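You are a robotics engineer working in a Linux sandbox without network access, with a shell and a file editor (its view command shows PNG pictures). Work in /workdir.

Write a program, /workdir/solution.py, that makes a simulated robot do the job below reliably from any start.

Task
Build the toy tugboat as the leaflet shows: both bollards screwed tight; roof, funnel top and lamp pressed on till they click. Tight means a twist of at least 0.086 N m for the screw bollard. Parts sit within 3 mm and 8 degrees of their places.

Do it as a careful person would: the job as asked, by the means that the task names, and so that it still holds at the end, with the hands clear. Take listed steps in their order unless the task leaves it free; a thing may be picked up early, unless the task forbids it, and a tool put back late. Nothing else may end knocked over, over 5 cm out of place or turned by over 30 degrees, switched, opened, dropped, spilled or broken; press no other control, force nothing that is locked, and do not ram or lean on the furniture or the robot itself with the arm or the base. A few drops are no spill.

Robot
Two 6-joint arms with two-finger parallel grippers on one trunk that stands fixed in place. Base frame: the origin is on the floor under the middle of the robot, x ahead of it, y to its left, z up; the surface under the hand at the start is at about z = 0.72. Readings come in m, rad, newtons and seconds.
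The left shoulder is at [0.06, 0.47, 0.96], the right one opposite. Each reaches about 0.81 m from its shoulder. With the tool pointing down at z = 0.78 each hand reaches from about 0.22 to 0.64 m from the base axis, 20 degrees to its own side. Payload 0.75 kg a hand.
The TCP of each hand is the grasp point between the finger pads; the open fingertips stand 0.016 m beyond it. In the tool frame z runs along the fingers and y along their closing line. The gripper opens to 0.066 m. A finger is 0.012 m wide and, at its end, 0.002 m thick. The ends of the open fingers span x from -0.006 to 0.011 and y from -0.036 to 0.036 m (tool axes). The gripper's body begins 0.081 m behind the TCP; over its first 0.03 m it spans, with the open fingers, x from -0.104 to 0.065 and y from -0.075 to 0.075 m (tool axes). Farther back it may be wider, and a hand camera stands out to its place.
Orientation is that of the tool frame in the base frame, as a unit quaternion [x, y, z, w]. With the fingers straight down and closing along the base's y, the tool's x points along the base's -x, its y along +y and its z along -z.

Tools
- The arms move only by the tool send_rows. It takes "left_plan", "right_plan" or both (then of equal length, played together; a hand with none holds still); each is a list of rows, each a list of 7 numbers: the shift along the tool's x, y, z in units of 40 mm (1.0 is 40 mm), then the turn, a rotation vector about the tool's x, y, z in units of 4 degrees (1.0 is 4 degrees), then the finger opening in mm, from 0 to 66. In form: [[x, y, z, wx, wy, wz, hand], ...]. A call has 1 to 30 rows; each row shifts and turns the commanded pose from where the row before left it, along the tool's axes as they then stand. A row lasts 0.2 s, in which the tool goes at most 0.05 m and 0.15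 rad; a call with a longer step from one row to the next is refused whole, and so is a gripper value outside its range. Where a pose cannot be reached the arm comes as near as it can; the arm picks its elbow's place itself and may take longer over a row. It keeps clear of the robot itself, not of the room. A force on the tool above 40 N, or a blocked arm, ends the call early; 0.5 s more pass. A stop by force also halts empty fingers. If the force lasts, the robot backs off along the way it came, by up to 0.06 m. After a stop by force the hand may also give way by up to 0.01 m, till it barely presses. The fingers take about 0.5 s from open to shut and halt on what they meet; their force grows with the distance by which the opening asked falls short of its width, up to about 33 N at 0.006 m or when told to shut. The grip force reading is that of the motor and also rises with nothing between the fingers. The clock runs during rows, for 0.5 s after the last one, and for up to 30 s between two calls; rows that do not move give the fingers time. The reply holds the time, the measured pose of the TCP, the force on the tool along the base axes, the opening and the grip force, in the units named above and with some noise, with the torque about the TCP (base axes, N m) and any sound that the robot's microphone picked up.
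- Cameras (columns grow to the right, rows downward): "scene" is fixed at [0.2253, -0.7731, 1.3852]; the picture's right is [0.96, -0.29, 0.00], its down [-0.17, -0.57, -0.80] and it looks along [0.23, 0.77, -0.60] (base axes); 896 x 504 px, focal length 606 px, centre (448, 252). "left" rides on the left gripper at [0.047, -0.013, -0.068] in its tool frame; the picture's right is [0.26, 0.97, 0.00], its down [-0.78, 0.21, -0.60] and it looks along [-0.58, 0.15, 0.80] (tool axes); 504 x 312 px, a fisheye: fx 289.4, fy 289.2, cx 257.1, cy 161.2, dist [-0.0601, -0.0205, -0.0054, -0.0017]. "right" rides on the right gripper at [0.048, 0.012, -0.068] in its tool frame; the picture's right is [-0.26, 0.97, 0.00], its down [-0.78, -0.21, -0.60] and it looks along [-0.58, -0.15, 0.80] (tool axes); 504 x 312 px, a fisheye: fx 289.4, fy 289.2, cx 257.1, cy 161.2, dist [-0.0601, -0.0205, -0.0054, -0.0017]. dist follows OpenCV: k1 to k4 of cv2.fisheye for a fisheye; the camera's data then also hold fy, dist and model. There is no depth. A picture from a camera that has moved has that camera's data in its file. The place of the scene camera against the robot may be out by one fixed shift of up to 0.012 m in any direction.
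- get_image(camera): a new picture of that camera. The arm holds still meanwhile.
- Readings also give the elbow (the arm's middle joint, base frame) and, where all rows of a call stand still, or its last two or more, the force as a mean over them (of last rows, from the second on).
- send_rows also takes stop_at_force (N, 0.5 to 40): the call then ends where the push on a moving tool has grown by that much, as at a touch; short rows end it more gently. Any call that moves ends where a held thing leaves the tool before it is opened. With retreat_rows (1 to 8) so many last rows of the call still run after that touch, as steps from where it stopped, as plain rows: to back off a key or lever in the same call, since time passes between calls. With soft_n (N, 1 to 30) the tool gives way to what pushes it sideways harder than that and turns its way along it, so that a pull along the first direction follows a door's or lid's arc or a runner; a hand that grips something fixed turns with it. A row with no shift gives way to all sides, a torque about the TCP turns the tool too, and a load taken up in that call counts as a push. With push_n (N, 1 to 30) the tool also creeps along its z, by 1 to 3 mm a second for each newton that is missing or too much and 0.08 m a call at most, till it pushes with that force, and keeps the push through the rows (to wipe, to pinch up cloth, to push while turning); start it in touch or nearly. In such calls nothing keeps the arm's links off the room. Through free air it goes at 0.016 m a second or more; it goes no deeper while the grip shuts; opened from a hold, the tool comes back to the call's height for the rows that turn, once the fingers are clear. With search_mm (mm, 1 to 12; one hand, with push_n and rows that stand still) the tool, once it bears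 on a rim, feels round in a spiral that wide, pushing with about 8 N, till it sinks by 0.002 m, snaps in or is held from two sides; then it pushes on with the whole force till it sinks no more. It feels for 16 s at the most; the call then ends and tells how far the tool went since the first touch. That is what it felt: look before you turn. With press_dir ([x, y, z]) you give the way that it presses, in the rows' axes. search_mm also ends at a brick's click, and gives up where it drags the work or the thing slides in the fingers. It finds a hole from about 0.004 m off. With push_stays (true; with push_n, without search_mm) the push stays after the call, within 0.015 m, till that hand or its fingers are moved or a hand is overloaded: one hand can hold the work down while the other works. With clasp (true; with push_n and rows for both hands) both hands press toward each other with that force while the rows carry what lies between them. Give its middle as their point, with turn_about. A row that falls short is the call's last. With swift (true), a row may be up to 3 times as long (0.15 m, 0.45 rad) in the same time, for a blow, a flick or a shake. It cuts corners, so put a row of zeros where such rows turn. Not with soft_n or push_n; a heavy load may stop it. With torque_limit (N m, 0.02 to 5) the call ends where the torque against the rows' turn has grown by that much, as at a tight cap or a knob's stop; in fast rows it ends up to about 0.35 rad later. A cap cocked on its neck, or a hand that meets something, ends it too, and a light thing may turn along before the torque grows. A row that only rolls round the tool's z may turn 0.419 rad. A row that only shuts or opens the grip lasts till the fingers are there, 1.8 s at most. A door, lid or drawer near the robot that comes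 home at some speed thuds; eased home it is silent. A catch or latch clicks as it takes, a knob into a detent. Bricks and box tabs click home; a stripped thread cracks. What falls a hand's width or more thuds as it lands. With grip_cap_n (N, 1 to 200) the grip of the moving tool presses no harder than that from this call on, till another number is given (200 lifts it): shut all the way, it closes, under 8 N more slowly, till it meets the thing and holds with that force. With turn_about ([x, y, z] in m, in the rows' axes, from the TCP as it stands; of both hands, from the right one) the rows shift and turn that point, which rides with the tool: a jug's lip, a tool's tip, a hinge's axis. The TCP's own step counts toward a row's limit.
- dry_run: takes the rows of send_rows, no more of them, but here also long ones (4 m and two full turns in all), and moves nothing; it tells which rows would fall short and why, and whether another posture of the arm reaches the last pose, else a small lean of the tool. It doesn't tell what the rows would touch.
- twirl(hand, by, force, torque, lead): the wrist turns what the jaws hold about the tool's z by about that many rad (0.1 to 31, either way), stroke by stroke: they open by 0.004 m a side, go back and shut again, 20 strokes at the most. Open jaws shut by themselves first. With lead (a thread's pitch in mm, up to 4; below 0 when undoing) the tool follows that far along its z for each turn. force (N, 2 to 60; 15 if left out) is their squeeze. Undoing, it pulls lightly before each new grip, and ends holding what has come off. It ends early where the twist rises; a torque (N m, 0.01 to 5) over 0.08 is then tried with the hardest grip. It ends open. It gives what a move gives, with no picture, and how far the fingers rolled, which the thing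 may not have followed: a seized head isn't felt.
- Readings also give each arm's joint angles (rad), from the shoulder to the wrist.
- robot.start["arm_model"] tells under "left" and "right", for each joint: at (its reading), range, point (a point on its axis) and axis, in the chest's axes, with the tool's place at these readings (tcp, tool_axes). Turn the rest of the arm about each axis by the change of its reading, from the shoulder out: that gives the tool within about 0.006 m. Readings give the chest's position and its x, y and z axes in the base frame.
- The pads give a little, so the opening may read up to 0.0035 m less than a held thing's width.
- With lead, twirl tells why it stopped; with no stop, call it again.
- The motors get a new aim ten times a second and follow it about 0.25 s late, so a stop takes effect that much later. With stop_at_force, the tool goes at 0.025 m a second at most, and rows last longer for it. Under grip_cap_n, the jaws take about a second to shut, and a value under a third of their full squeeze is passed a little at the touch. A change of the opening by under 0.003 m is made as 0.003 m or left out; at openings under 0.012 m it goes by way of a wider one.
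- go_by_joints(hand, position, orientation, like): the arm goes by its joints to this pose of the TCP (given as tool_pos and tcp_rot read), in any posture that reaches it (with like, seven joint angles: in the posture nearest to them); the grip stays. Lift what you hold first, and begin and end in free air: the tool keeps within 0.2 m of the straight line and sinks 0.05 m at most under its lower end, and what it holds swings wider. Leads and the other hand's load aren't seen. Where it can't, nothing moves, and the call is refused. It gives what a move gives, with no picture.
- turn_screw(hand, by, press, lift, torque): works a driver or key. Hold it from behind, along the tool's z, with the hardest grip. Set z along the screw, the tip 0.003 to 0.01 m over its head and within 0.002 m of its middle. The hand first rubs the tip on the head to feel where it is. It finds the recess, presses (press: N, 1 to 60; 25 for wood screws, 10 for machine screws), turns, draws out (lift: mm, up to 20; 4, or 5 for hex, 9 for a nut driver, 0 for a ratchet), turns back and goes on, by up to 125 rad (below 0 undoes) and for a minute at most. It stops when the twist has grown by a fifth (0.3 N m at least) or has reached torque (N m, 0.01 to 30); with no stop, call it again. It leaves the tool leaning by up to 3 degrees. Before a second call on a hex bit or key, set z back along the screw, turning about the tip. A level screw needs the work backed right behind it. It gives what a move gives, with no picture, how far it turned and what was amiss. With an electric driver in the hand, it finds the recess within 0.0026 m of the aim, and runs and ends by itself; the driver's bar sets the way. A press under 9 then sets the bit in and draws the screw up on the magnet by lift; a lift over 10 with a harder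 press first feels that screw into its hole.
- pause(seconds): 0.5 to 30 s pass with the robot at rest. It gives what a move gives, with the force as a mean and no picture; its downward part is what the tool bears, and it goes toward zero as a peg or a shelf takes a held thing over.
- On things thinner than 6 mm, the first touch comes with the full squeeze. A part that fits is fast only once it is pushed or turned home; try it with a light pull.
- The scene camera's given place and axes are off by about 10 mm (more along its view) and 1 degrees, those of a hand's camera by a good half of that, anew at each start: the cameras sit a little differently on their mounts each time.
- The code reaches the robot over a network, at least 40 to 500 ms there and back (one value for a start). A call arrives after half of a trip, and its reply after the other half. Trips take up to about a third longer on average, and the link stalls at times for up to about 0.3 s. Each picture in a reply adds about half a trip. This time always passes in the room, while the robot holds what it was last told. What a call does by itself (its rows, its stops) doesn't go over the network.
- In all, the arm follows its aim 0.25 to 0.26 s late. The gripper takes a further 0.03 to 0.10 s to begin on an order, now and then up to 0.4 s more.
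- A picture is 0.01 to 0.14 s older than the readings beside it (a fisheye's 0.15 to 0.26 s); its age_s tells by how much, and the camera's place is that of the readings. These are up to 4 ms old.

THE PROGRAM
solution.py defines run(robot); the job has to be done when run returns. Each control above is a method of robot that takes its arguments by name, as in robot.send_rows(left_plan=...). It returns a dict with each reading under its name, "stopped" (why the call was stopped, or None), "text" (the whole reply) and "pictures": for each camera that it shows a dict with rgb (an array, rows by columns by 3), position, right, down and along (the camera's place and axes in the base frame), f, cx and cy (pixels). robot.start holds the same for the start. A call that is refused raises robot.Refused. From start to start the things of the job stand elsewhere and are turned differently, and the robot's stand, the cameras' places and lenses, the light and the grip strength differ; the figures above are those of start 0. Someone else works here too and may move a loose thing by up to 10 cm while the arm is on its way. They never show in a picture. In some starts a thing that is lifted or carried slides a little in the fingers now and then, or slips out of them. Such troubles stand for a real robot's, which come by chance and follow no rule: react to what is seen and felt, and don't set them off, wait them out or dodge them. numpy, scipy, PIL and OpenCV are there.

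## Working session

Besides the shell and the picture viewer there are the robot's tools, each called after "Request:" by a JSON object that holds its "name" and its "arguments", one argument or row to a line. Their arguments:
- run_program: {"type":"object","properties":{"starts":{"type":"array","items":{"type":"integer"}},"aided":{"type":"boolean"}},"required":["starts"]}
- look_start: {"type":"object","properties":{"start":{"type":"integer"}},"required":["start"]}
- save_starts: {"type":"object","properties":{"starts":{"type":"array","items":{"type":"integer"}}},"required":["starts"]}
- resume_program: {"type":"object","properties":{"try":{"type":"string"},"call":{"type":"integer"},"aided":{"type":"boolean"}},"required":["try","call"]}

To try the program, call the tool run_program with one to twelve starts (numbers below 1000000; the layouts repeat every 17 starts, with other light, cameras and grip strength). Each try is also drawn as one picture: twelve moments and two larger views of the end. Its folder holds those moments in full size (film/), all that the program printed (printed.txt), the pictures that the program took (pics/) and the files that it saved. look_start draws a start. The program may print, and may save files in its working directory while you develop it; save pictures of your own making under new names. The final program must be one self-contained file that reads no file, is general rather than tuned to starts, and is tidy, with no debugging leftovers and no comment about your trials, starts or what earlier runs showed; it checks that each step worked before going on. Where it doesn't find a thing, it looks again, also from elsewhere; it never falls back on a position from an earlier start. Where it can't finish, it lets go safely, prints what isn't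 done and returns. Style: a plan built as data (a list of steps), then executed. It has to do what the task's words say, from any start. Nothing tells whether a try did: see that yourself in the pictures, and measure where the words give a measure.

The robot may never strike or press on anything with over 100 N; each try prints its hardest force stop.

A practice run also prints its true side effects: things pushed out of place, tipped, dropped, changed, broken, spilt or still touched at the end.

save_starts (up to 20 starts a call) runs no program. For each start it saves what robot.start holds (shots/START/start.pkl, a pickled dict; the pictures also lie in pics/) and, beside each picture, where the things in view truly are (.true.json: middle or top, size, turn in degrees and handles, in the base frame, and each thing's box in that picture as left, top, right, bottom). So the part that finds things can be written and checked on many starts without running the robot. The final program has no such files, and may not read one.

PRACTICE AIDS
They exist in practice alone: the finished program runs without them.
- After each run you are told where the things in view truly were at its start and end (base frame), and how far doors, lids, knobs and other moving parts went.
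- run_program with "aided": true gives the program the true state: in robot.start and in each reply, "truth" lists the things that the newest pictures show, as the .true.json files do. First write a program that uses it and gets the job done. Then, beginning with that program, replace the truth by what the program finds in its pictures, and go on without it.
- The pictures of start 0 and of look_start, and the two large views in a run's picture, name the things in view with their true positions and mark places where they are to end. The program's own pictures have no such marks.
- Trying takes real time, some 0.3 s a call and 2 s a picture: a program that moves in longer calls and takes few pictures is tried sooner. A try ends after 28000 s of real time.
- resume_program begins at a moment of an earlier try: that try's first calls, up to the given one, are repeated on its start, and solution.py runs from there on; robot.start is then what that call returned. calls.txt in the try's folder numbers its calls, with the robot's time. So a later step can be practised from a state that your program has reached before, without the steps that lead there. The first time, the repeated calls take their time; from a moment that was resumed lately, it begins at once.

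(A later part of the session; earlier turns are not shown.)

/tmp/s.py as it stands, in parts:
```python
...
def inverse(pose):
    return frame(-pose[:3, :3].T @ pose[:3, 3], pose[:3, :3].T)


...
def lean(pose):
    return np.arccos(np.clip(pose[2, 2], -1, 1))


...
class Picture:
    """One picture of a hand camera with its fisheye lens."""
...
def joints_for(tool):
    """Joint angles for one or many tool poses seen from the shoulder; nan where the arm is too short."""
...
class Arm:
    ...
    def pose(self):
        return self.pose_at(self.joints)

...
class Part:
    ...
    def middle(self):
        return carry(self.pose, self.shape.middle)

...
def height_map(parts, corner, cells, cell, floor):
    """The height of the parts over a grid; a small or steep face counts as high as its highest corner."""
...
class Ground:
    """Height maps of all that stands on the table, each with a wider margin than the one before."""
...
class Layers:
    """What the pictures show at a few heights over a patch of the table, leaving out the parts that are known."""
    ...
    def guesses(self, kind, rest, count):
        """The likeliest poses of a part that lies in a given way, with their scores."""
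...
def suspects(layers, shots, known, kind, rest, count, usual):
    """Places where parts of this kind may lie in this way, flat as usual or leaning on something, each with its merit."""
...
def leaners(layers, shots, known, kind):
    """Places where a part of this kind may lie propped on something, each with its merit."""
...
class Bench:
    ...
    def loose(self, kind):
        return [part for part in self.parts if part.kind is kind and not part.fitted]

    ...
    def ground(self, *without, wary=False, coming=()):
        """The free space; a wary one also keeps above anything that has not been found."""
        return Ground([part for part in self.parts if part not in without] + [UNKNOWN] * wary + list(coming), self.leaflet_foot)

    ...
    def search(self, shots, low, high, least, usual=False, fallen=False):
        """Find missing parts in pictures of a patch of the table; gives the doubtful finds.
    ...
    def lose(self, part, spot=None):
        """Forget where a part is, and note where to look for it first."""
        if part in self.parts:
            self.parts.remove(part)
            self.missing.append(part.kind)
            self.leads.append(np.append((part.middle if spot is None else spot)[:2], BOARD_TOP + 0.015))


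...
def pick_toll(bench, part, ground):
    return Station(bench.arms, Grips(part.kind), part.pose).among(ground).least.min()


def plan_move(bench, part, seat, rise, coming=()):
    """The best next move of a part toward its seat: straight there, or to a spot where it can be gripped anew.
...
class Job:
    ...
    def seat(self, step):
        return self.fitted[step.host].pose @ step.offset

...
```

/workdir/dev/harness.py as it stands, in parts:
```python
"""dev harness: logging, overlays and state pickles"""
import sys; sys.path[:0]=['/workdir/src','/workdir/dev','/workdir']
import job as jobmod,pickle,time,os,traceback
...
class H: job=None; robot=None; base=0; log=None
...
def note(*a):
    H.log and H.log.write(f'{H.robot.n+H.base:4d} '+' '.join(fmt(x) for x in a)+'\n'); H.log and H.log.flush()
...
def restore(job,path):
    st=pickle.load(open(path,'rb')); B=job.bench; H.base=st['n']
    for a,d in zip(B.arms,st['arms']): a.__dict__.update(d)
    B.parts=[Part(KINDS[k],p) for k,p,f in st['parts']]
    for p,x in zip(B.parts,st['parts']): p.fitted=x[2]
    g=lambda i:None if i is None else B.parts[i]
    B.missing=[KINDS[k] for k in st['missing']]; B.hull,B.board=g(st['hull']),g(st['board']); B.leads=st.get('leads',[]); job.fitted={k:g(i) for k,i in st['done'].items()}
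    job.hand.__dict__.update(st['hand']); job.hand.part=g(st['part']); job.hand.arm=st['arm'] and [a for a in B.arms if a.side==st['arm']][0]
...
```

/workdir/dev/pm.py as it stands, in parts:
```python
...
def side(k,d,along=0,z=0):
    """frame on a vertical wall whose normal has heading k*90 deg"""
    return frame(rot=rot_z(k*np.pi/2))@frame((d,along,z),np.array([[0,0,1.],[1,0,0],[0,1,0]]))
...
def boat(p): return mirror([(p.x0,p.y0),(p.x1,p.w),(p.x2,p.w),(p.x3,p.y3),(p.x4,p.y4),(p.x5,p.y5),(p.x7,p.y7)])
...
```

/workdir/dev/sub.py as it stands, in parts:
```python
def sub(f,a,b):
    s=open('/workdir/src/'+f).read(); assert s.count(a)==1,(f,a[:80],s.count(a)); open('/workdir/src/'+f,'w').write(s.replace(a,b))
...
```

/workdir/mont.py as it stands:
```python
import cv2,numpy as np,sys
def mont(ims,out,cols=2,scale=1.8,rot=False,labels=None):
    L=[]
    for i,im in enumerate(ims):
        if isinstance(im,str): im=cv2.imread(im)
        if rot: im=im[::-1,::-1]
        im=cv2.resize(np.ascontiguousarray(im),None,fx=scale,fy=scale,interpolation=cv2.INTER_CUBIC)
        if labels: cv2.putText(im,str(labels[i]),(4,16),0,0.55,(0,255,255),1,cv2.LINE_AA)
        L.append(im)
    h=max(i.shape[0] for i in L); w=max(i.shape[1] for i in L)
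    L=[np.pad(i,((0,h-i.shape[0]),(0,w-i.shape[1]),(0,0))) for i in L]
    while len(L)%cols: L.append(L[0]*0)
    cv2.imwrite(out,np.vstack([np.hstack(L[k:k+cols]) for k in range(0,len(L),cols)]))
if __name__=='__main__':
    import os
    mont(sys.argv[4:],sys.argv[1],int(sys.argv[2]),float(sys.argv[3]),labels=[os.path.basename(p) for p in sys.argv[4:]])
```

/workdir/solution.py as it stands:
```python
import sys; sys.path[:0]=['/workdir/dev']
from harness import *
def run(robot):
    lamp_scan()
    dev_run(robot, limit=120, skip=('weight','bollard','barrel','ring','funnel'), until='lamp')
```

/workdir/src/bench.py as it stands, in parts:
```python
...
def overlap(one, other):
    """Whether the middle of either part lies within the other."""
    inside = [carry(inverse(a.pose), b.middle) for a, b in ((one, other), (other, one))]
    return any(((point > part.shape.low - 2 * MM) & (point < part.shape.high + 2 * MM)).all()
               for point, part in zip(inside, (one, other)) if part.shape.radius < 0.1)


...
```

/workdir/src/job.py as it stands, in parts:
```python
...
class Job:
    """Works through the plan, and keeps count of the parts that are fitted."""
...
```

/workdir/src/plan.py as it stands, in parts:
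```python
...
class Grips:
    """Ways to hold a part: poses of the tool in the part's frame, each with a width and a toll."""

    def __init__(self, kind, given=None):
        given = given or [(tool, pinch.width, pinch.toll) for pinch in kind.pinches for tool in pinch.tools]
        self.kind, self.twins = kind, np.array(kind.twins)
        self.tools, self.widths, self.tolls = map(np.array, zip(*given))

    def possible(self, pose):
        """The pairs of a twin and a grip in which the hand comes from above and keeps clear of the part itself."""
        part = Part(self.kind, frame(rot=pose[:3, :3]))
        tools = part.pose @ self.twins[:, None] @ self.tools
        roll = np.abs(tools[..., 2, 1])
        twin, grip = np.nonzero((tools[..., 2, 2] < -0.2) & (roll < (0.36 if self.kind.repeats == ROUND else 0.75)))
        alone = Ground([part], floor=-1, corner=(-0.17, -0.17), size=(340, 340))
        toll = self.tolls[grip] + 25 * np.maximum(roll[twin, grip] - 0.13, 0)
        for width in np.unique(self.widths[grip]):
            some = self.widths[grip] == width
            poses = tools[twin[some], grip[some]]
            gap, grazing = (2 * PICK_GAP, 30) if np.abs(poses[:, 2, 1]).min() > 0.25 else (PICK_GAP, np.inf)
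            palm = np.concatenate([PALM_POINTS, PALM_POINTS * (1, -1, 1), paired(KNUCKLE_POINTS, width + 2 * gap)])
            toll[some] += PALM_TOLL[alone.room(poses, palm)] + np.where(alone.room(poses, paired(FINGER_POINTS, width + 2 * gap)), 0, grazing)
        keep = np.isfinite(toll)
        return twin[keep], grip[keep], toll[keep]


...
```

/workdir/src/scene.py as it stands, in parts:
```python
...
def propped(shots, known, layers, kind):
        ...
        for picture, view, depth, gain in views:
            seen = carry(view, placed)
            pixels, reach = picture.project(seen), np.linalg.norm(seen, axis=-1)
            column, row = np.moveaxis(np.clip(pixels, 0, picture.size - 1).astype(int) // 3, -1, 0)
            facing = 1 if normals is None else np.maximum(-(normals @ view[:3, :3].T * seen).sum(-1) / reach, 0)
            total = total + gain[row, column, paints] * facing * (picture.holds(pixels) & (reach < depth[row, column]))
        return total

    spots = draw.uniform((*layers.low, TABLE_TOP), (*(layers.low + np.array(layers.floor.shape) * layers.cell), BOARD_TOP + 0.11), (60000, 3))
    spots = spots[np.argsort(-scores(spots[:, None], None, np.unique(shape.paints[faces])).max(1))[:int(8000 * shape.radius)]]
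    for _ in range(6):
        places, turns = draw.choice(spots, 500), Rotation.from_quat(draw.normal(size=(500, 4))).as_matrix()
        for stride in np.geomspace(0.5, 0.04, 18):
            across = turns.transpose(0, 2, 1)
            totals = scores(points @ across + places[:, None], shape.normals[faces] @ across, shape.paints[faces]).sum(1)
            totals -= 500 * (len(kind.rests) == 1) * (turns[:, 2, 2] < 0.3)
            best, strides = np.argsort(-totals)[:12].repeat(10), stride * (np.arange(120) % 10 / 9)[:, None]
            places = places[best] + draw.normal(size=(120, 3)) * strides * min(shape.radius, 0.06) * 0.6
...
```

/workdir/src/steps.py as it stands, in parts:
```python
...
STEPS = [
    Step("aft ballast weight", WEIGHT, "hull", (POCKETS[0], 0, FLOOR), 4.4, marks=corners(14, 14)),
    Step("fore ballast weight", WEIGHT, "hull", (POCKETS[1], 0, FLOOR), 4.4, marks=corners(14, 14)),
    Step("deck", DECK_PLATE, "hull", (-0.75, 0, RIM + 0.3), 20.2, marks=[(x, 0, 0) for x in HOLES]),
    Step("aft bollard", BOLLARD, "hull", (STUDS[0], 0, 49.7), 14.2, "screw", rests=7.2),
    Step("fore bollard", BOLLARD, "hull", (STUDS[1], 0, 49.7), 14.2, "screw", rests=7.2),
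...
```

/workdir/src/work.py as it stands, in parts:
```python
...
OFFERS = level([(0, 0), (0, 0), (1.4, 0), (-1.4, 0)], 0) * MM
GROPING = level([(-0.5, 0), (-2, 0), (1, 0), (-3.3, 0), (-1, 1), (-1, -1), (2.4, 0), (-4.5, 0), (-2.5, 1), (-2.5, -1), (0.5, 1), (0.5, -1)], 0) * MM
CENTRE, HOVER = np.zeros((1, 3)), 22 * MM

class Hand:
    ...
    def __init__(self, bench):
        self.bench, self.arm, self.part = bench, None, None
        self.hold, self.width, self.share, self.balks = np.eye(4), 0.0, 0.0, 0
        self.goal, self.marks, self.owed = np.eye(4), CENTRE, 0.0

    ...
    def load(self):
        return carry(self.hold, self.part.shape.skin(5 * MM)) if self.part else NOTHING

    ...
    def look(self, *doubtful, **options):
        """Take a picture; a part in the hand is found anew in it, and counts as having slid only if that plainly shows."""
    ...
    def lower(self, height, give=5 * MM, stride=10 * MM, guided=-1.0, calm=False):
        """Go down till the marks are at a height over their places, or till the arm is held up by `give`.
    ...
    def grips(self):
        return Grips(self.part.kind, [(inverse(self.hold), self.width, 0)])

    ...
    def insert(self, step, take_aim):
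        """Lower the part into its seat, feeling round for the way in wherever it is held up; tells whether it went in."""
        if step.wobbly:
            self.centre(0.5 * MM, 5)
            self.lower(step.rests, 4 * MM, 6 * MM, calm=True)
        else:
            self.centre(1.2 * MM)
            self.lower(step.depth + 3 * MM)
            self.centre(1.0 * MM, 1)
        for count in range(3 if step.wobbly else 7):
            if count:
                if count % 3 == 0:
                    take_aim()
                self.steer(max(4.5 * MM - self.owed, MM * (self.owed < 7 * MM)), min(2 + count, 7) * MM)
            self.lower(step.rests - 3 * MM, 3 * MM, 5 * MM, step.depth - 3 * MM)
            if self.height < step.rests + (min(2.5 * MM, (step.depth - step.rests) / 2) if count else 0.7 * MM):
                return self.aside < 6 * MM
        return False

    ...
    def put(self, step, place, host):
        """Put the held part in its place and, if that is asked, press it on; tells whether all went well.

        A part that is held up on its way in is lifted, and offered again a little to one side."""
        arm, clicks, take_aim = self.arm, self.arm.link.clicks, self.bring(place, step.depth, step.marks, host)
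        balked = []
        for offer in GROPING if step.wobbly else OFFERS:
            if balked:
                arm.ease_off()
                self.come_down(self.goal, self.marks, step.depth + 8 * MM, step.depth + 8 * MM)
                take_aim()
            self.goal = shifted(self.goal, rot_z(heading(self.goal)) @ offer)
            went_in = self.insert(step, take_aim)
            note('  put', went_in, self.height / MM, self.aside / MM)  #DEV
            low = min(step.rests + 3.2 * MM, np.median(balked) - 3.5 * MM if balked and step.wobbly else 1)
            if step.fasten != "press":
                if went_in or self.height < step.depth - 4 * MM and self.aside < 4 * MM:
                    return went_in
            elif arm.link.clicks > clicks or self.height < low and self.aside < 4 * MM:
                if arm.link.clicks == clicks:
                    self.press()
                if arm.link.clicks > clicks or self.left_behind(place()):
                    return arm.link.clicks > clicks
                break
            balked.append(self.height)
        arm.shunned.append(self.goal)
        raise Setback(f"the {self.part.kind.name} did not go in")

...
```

```bash
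cd /workdir; ls runs/043_start344/pics | awk -F_ '$1>=525 && $1<=612' | grep png | tr '\n' ' '; python3 mont.py v/a.png 3 1.3 $(ls runs/043_start344/pics/*.png | awk -F'[/_]' '$5>=531 && $5<=561' | head -12)
```

```text
527_right.png 543_right.png 546_right.png 549_right.png 552_right.png 557_right.png 563_right.png 565_right.png 579_right.png 585_right.png 589_right.png 593_right.png 596_right.png 600_right.png 603_right.png 606_right.png 609_right.png 612_right.png 
```

```bash
cd /workdir; sed -n 236,280p src/scene.py; grep -n "found.*\(7[6-9][0-9]\|8[0-9][0-9]\)\.[0-9]\] " runs/0[234]*/log.txt | grep -v " 78 \| 89 " | cut -c1-130 | head -30
```

```text
            weight[index, 0] += share
        self.odds = ((total @ ALIKE + 0.02 * 0.3) / (weight + 0.02)).reshape(len(self.LEVELS), *cells, -1)

    def pattern(self, kind, rest):
        """How a part shows in the layers when it is seen from all round: a zero-mean mask for each level and hue."""
        key = kind, rest, self.cell
        if key not in self.patterns:
            corners = carry(kind.rests[rest], kind.shape.vertices)
            middle = (corners.min(0) + corners.max(0)) / 2 * (1, 1, 0)
            pose, half = shifted(kind.rests[rest], -middle), int((np.hypot(*(corners - middle).T[:2]).max() + 0.01) / self.cell)
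            flat = (np.array(list(np.ndindex(2 * half + 1, 2 * half + 1))) - half) * self.cell
            masks = {}
            for k, height in enumerate(self.LEVELS[self.LEVELS < max(corners[:, 2].max() + MM, 0.005)]):
                points, shares = np.column_stack([flat, np.full(len(flat), height)]), np.zeros((len(flat), len(HUES)))
                for eye in [0.25 * UP] + [rot_z(turn * np.pi / 4) @ (0.13, 0, 0.22) for turn in range(8)]:
                    hue = render(frame(eye), [(kind.shape, pose)], unit(points - eye))[3]
                    shares += (hue[:, None] == np.arange(len(HUES))) / 9
                for hue in np.flatnonzero(shares.max(0) > 0.3):
                    mask = shares[:, hue].reshape(2 * half + 1, -1).astype(np.float32)
                    near = cv2.dilate((shares.sum(1) > 0.4).reshape(mask.shape).astype(np.uint8),
                                      cv2.getStructuringElement(cv2.MORPH_ELLIPSE, (2 * int(0.008 / self.cell) + 1,) * 2)) > 0
                    masks[k, hue] = (mask - mask[near].mean()) * near
            scale = sum((mask ** 2).sum() for mask in masks.values())
            self.patterns[key] = pose, {which: mask / scale for which, mask in masks.items()}, half
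        return self.patterns[key]

    def guesses(self, kind, rest, count):
        """The likeliest poses of a part that lies in a given way, with their scores."""
        pose, masks, half = self.pattern(kind, rest)
        on_end = abs(kind.rests[rest][2, 2]) > 0.9
        period = 360 // kind.repeats if on_end else 360
        yaws = np.arange(0, period, 15 if half * self.cell < 0.05 else 7.5 if half * self.cell < 0.1 else 5)
        best, which = np.full(self.floor.shape, -1, np.float32), np.zeros(self.floor.shape)
        for yaw in yaws:
            spin = cv2.getRotationMatrix2D((half, half), yaw, 1)
            score = sum(cv2.filter2D(self.odds[level, ..., hue], -1, cv2.warpAffine(mask, spin, mask.shape))
                        for (level, hue), mask in masks.items())
            which[score > best], best = yaw, np.maximum(best, score)
        best *= np.where(self.floor > TABLE_TOP + MM, 1, 0.7)
        found = []
        for _ in range(count):
            cell = np.unravel_index(best.argmax(), best.shape)
            around = tuple(slice(max(k - half // 2, 0), k + half // 2 + 1) for k in cell)
            place = (*(self.low + np.array(cell) * self.cell), np.percentile(self.floor[around], 60))
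            found.append((float(best[cell]), frame(place, rot_z(np.radians(which[cell]))) @ pose))
runs/025_start0/log.txt:11:  54   found cabin 1.22 [645.6 -288.2 771.4] 0.00
runs/025_start0/log.txt:13:  54   found mast 1.18 [378.4 -289.8 761.3] 0.00
runs/025_start12/log.txt:15:  57   found cabin 1.14 [669.8 -298.5 771.4] 0.00
runs/025_start12/log.txt:17:  57   found mast 1.05 [384.6 -242.7 761.3] 0.00
runs/025_start13/log.txt:9:  56   found cabin 1.27 [550.2 -288.4 771.4] 0.00
runs/025_start13/log.txt:15:  56   found mast 1.18 [273.3 -190.3 761.3] 0.00
runs/025_start13/log.txt:54: 109   found red funnel ring 0.71 [465.3 -79.5 761.1] 90.00
runs/025_start13/log.txt:477: 515   found funnel top 0.68 [512.8 41.2 793.5] 90.00
runs/025_start16/log.txt:9:  56   found cabin 1.26 [577.5 -229.7 771.4] 0.00
runs/025_start16/log.txt:14:  56   found mast 1.22 [327.7 -191.3 761.3] 0.00
runs/025_start2/log.txt:9:  56   found cabin 1.26 [530.7 -187.1 771.4] 0.00
runs/025_start2/log.txt:16:  56   found mast 1.08 [271.7 -141.2 761.3] 0.00
runs/025_start3/log.txt:5:  56   found cabin 1.33 [579.6 -228.6 771.4] 0.00
runs/025_start3/log.txt:17:  56   found mast 1.15 [329.6 -191.5 761.3] 0.00
runs/025_start6/log.txt:10:  56   found cabin 1.30 [602.7 -178.0 771.4] 0.00
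runs/025_start6/log.txt:14:  56   found mast 1.23 [324.3 -142.9 761.3] 0.00
runs/025_start9/log.txt:14:  56   found mast 1.22 [326.0 -191.9 761.3] 0.00
runs/025_start9/log.txt:18:  56   found cabin 1.00 [575.7 -177.6 771.4] 0.00
runs/026_start0/log.txt:10:  54   found cabin 1.20 [645.7 -288.2 771.4] 0.00
runs/026_start0/log.txt:11:  54   found mast 1.18 [378.4 -289.9 761.3] 0.00
runs/026_start1/log.txt:12:  56   found mast 1.21 [322.0 -192.1 761.3] 0.00
runs/026_start1/log.txt:14:  56   found cabin 1.18 [578.5 -278.4 771.4] 0.00
runs/026_start2/log.txt:8:  56   found cabin 1.27 [530.4 -187.2 771.4] 0.00
runs/026_start2/log.txt:15:  56   found mast 1.14 [271.4 -141.5 761.3] 0.00
runs/026_start3/log.txt:6:  56   found cabin 1.32 [579.5 -228.7 771.4] 0.00
runs/026_start3/log.txt:15:  56   found mast 1.19 [329.5 -191.4 761.3] 0.00
runs/026_start4/log.txt:11:  56   found cabin 1.27 [623.6 -229.3 771.4] 0.00
runs/026_start4/log.txt:14:  56   found mast 1.24 [373.9 -191.6 761.3] 0.00
runs/026_start7/log.txt:14:  56   found cabin 1.20 [529.1 -379.3 771.4] 0.00
runs/026_start7/log.txt:18:  56   found mast 1.09 [279.0 -343.6 761.3] 0.00
```

```bash
cd /workdir; python3 mont.py v/a.png 4 1.0 $(ls runs/043_start344/pics/*.png | awk -F'/' '{split($4,a,"_"); if (a[1]+0>=540 && a[1]+0<=630) print}' | sort -t/ -k4 -n | head -20); ls runs/043_start344/pics | grep -c png; cat dev/rec.py
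```

```text
156
import pickle,numpy as np,os,time
class TimeUp(BaseException): pass
class Rec:
    """records calls; rgb is left to the run's pics folder"""
    def __init__(s,robot):
        s.robot=robot; s.start=robot.start; s.Refused=robot.Refused; s.n=0; s.limit=1e18; s.f=open('rec.pkl','wb'); s._put('start',{},robot.start)
    def _put(s,name,kw,r):
        r=dict(r)
        if 'pictures' in r: r['pictures']={c:{k:v for k,v in p.items() if k!='rgb'} for c,p in r['pictures'].items()}
        pickle.dump((s.n,name,kw,r),s.f); s.f.flush()
    def note(s,*a): pickle.dump((s.n,'note',a,{}),s.f); s.f.flush()
    def __getattr__(s,name):
        def f(**kw):
            if time.time()>s.limit or os.path.exists('/workdir/STOP'): raise TimeUp()
            s.n+=1; r=getattr(s.robot,name)(**kw); s._put(name,kw,r); return r
        return f
def records(run):
    out=[]
    with open(f'/workdir/runs/{run}/rec.pkl','rb') as f:
        while True:
            try: out.append(pickle.load(f))
            except Exception: return out
```

View /workdir/v/a.png

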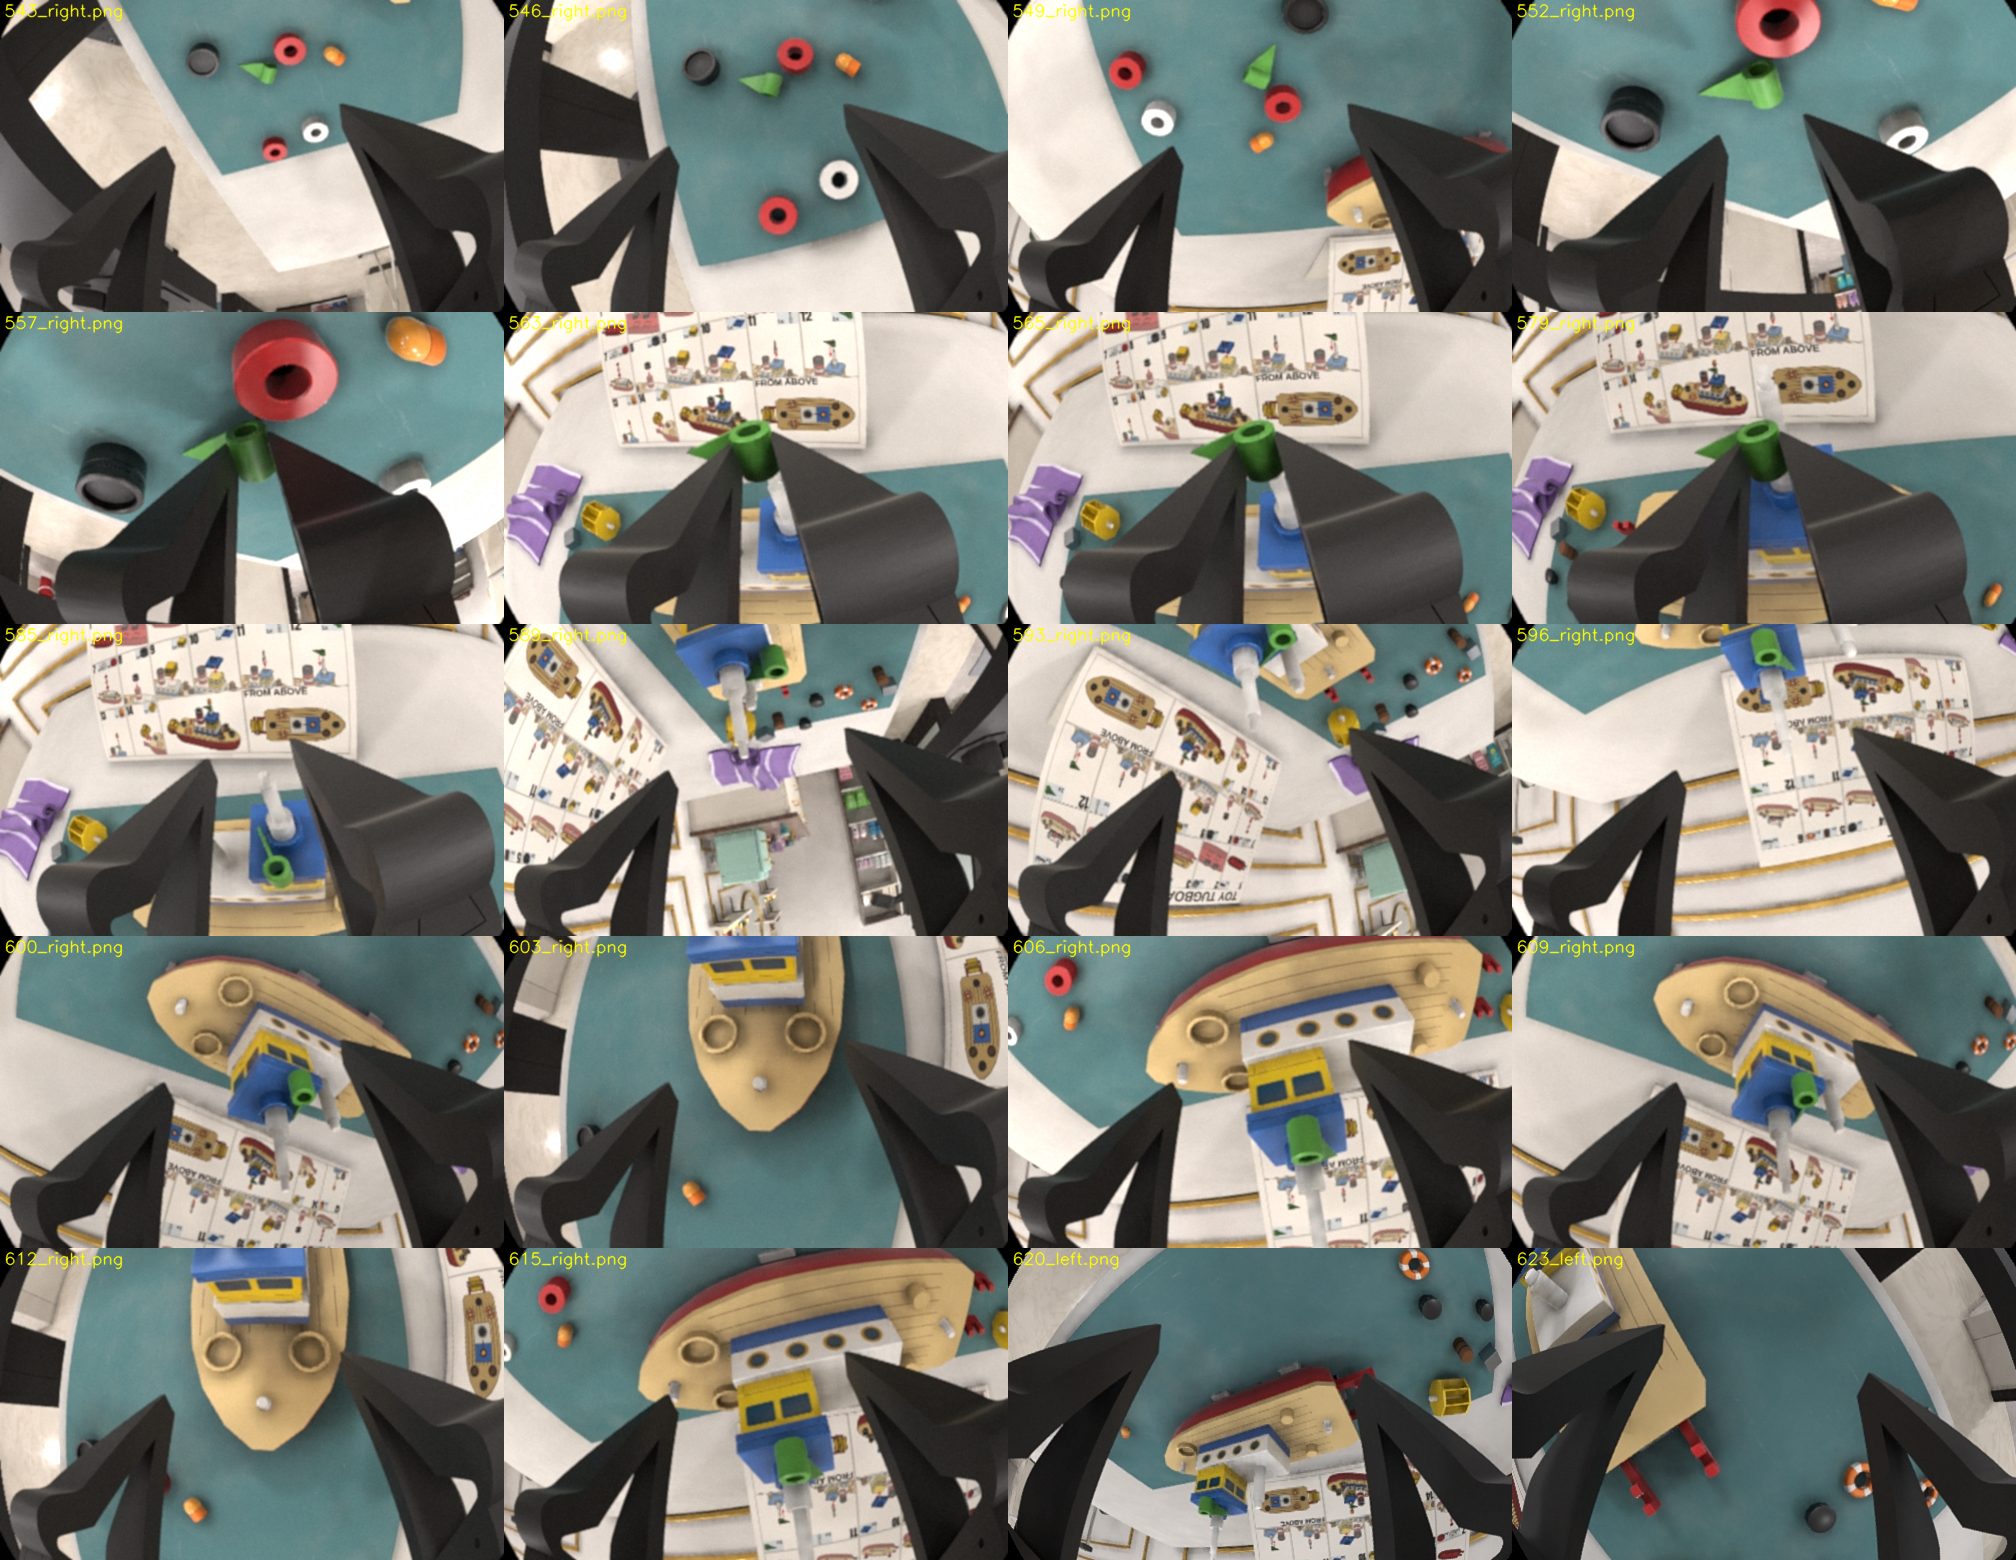

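```bash
cd /workdir; cat > dev/t91.py <<'E'
from harness import *
import json
class R: n=0; Refused=RuntimeError
def mk(run,state):
    H.robot=R(); H.log=sys.stdout
    Arm.read=lambda s,r:setattr(s,'joints',np.array([0,.2,1.5,0,1.4,0.]))
    r=R(); r.start={}; job=H.job=Job(r); restore(job,f'/workdir/runs/{run}/state{state}.pkl'); return job
def shots_of(job,run,nums,opening=0.066):
    import glob
    out=[]
    for n in nums:
        f=glob.glob(f'/workdir/runs/{run}/pics/{n:03d}_*.png')[0]; arm=[a for a in job.bench.arms if a.side in f][0]
        d=json.load(open(f[:-4]+'.json')); d['rgb']=cv2.imread(f)[...,::-1]; p=Picture(d)
        arm.joints=arm.angles=joints_for(inverse(arm.shoulder)@p.given@inverse(arm.nominal_mount)); arm.opening=opening; arm.trim=np.eye(4)
        arm.photograph=lambda:p; out.append(job.bench.look(arm))
    return out
if __name__=='__main__':
    os.chdir('/tmp'); job=mk('043_start344','0237'); B=job.bench; B.lose(B.loose(PENNANT)[0])
    for nums in ([600,603,606],[609,612,615]):
        shots=shots_of(job,'043_start344',nums); spot=np.array([.5505,-.014]); t=time.time()
        layers=Layers(shots,B.parts,spot-.15,spot+.15,2*MM)
        for rest in (0,1): print([(round(s,2),(p[:3,3]/MM).round()) for s,p in layers.guesses(PENNANT,rest,4)],[(round(w,2),(p.pose[:3,3]/MM).round()) for w,p in suspects(layers,shots,B.parts,PENNANT,rest,1,False)])
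        print([(round(w,2),(p.pose[:3,3]/MM).round(),np.degrees(lean(p.pose))) for w,p in leaners(layers,shots,B.parts,PENNANT)],time.time()-t)
E
cd dev; python3 t91.py
```

```text
[(0.84, array([540.,  -3., 856.])), (0.77, array([541.,   1., 856.])), (0.73, array([540.,  -1., 856.])), (0.72, array([539.,  -3., 856.]))] [(1.01, array([532.,  -2., 857.])), (0.5, array([543.,   1., 856.]))]
[(0.64, array([532.,   4., 863.])), (0.61, array([549.,   2., 863.])), (0.54, array([537.,  -8., 863.])), (0.28, array([539., -12., 785.]))] [(0.48, array([530.,   4., 863.])), (0.39, array([547.,   1., 863.])), (0.42, array([537.,  -8., 863.])), (0.18, array([509.,  -8., 785.])), (0.0, array([618., -72., 735.])), (0.65, array([579.,  29., 820.])), (0.0, array([436., -88., 735.]))]
[] 3.7304577827453613
[(0.86, array([538.,  -2., 856.])), (0.78, array([541.,   1., 856.])), (0.73, array([539.,  -3., 856.])), (0.71, array([540.,  -3., 856.]))] [(1.06, array([534.,  -2., 856.])), (0.51, array([544.,   1., 856.]))]
[(0.64, array([532.,   4., 863.])), (0.61, array([549.,   2., 863.])), (0.55, array([537.,  -8., 863.])), (0.28, array([539., -12., 785.]))] [(0.54, array([527.,   1., 863.])), (0.4, array([547.,   1., 863.])), (0.43, array([535.,  -7., 863.])), (0.15, array([509.,  -7., 785.])), (0.0, array([432., -84., 735.])), (0.0, array([616., -82., 735.])), (0.14, array([620., -33., 735.]))]
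[] 3.555339813232422
```

```bash
cd /workdir; cp -r src src_bak_043; cat > /tmp/e1.py <<'E'
import sys; sys.path.insert(0,'/workdir/dev')
from sub import *
sub('bench.py','''    """Whether the middle of either part lies within the other."""
    inside =''','''    """Whether the middle of either part lies within the other, and the one does not just lie on a part of the boat."""
    if other.fitted and one.middle[2] > height_map([other], one.middle[:2], (1, 1), MM, 0)[0, 0] + MM:
        return False
    inside =''')
sub('scene.py','''    spots = draw.uniform((*layers.low, TABLE_TOP), (*(layers.low + np.array(layers.floor.shape) * layers.cell), BOARD_TOP + 0.11), (60000, 3))
''','''    top = np.clip(layers.floor.max(), BOARD_TOP + 0.11, BOARD_TOP + 0.15)
    spots = draw.uniform((*layers.low, TABLE_TOP), (*(layers.low + np.array(layers.floor.shape) * layers.cell), top), (60000, 3))
''')
sub('plan.py','''    def __init__(self, kind, given=None):
        given = given or [(tool, pinch.width, pinch.toll) for pinch in kind.pinches for tool in pinch.tools]
        self.kind, self.twins = kind, np.array(kind.twins)
        self.tools, self.widths, self.tolls = map(np.array, zip(*given))
''','''    def __init__(self, kind, held=None):
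        ways = [held] if held else [(tool, pinch.width, pinch.toll) for pinch in kind.pinches for tool in pinch.tools]
        self.kind, self.twins, self.held = kind, np.array(kind.twins), bool(held)
        self.tools, self.widths, self.tolls = map(np.array, zip(*ways))
''')
sub('plan.py','''        alone = Ground([part], floor=-1, corner=(-0.17, -0.17), size=(340, 340))
        toll = self.tolls[grip] + 25 * np.maximum(roll[twin, grip] - 0.13, 0)
''','''        toll = self.tolls[grip] + 25 * np.maximum(roll[twin, grip] - 0.13, 0)
        if self.held:
            return twin, grip, toll
        alone = Ground([part], floor=-1, corner=(-0.17, -0.17), size=(340, 340))
''')
sub('work.py','Grips(self.part.kind, [(inverse(self.hold), self.width, 0)])','Grips(self.part.kind, (inverse(self.hold), self.width, 0.0))')
E
python3 /tmp/e1.py; cat dev/sub.py; grep -n "Grips(" src/*.py dev/harness.py; awk '$1>=333 && $1<=350' runs/034_start28/log.txt | cut -c1-150
```

```text
def sub(f,a,b):
    s=open('/workdir/src/'+f).read(); assert s.count(a)==1,(f,a[:80],s.count(a)); open('/workdir/src/'+f,'w').write(s.replace(a,b))
def between(f,a,b,new):
    """replace from the start of a up to the start of b"""
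    s=open('/workdir/src/'+f).read(); assert s.count(a)==1,(f,a,s.count(a)); i=s.index(a); j=s.index(b,i+1) if b else len(s); open('/workdir/src/'+f,'w').write(s[:i]+new+s[j:])
src/plan.py:127:    return Station(bench.arms, Grips(part.kind), part.pose).among(ground).least.min()
src/plan.py:134:    grips, ground, arms = Grips(part.kind), bench.ground(part), bench.arms
src/plan.py:150:    grips, ground = Grips(part.kind), bench.ground(part)
src/plan.py:163:    ground, later, grips = bench.ground(part), bench.ground(part, coming=coming), Grips(part.kind)
src/work.py:254:        return Grips(self.part.kind, (inverse(self.hold), self.width, 0.0))
 333   low route 17 [62.1 64.6 81.8 93.0 113.6 157.7 189.1 193.0 194.4]
 336     in hand 1 0.31 [0.0 0.0 0.0 -0.0 0.1 -0.0]
 336     in hand 7 0.35 [0.1 0.0 -2.2 -0.2 0.9 -0.0]
 336     slid? 0.05 7.11
 336   look 0.90 trim [0.6 0.7 0.2 -0.2 -0.0 -0.0] host [-0.6 0.3 0.1 0.1 0.1 -0.1]/boat/[0.4 2.1 0.1] o0336
 338     in hand 1 0.27 [0.0 -0.0 0.1 0.1 0.0 0.0]
 338     in hand 7 0.35 [-0.3 -0.1 3.8 0.4 -0.9 -0.0]
 338     slid? 0.07 9.85
 338   look 0.91 trim [0.6 0.6 0.2 -0.2 -0.0 -0.0] host [-0.1 0.0 0.1 -0.0 -0.0 -0.1]/boat/[0.5 2.1 0.1] o0338
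 339     steer 5.00 0.00 [-0.9 0.1 7.6] 0.90 owed 0.00 F [-2.4 -1.9 0.1]
 340     steer 5.00 0.00 [-1.4 0.4 3.9] 1.47 owed 1.37 F [-2.2 -1.1 -0.8]
 341     steer 3.63 0.00 [-0.6 -0.0 -1.2] 0.60 owed 0.00 F [-1.2 -0.1 0.9]
 342     steer 1.81 0.00 [-0.3 0.3 -3.5] 0.36 owed 0.00 F [-1.8 -2.0 -0.6]
 342   put True -3.48 0.25
 344   opened 29.50 29.50 [0.1 0.1 -0.2]
 346   sits? [91.3 88.2 87.4] 0.32 0.38 1.00 None/boat/[0.5 1.8 -0.0] o0346
 346 time mast 538 real 739 cpu 63
 346 == saved mast
 346 STEP pennant
 346 pennant right tilt 0.00 toll 1.09 
 349   look 0.98 trim [-0.0 0.2 -0.7 0.0 -0.2 0.0] part 1.30/205 [-0.5 0.5 0.0 -0.0 -0.0 -0.1] None/boat/[0.5 1.8 -0.0] o0349
```

```bash
cd /workdir; cat > /tmp/e2.py <<'E'
import sys; sys.path.insert(0,'/workdir/dev')
from sub import *
sub('work.py','CENTRE, HOVER = np.zeros((1, 3)), 22 * MM','CENTRE, HOVER, MISSED = np.zeros((1, 3)), 22 * MM, 6 * MM')
sub('work.py','''            self.lower(step.rests - 3 * MM, 3 * MM, 5 * MM, step.depth - 3 * MM)
''','''            self.lower(step.rests - 3 * MM, 3 * MM, 5 * MM, step.depth - 3 * MM)
            if self.height < step.rests - 2 * MM:
                self.lower(step.rests - MISSED - 1.5 * MM, 3 * MM, 5 * MM)
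''')
sub('work.py','''        A part that is held up on its way in is lifted, and offered again a little to one side."""''','''        A part that is held up on its way in, or goes right past its seat, is lifted and offered again a little to one side."""''')
sub('work.py','''        for offer in GROPING if step.wobbly else OFFERS:
            if balked:
''','''        for count, offer in enumerate(GROPING if step.wobbly else OFFERS):
            if count:
''')
sub('work.py','''            low = min(step.rests + 3.2''','''            if self.height < step.rests - MISSED and arm.link.clicks == clicks:
                continue
            low = min(step.rests + 3.2''')
E
python3 /tmp/e2.py; cat >> dev/t91.py <<'E'
    print(B.search(shots,spot-.15,spot+.15,SURE,fallen=True)); p=B.loose(PENNANT)[0]
    step=[s for s in STEPS if s.name=='pennant'][0]; m=plan_move(B,p,job.seat(step),step.depth+HOVER+4*MM); print(m.toll,m.relay,pick_toll(B,p,B.ground(p)))
E
cd dev; python3 t91.py | tail -3; cat ../build.py; cat ../src/head.txt
```

```text
 237   found pennant 1.06 [545.2 2.2 864.8] 0.00
[]
4.776604845237655 None 1.1188343879912024
"""concatenate the sources into one tidy file"""
import re,sys
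ORDER='geo vis arm parts space scene bench plan steps work job'.split()
out=[open('/workdir/src/head.txt').read().rstrip('\n')+'\n']
for name in ORDER:
    lines=[l for l in open(f'/workdir/src/{name}.py').read().split('\n') if '#DEV' not in l and not re.match(r'from \w+ import \*',l)]
    out.append('\n'.join(lines).strip('\n')+'\n')
text=out[0]+out[1]+''.join('\n\n'+t for t in out[2:])
text=re.sub(r'\n{4,}','\n\n\n',text)
open(sys.argv[1] if len(sys.argv)>1 else '/workdir/solution.py','w').write(text)
"""Builds the toy tugboat.

The hands' cameras survey the table: models of the parts are fitted to the pictures, which also calibrates the arms.
Then the list STEPS is worked through. Each part is gripped, lowered into its seat, screwed or pressed if that is asked,
and looked at in its place. A step that goes wrong is taken up anew from a fresh look.
"""
```

```bash
cd /workdir; python3 build.py; python3 /tmp/names.py; wc -l solution.py; grep -c "DEV\|note(" solution.py; python3 -c "import solution"; cp solution.py final_044.py
```

```text
undefined []
unused ['_']
attrs ['Refused', 'T', '__dict__', 'accumulate', 'append', 'argmax', 'argmin', 'as_matrix', 'as_quat', 'as_rotvec', 'astype', 'body', 'copy', 'default_rng', 'discard', 'extend', 'fromkeys', 'get', 'get_image', 'items', 'join', 'mean', 'norm', 'pop', 'prod', 'random', 'ravel', 'remove', 'repeat', 'reshape', 'setdefault', 'solve', 'tolist', 'transpose', 'uniform', 'update', 'values']
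2731 solution.py
0
```

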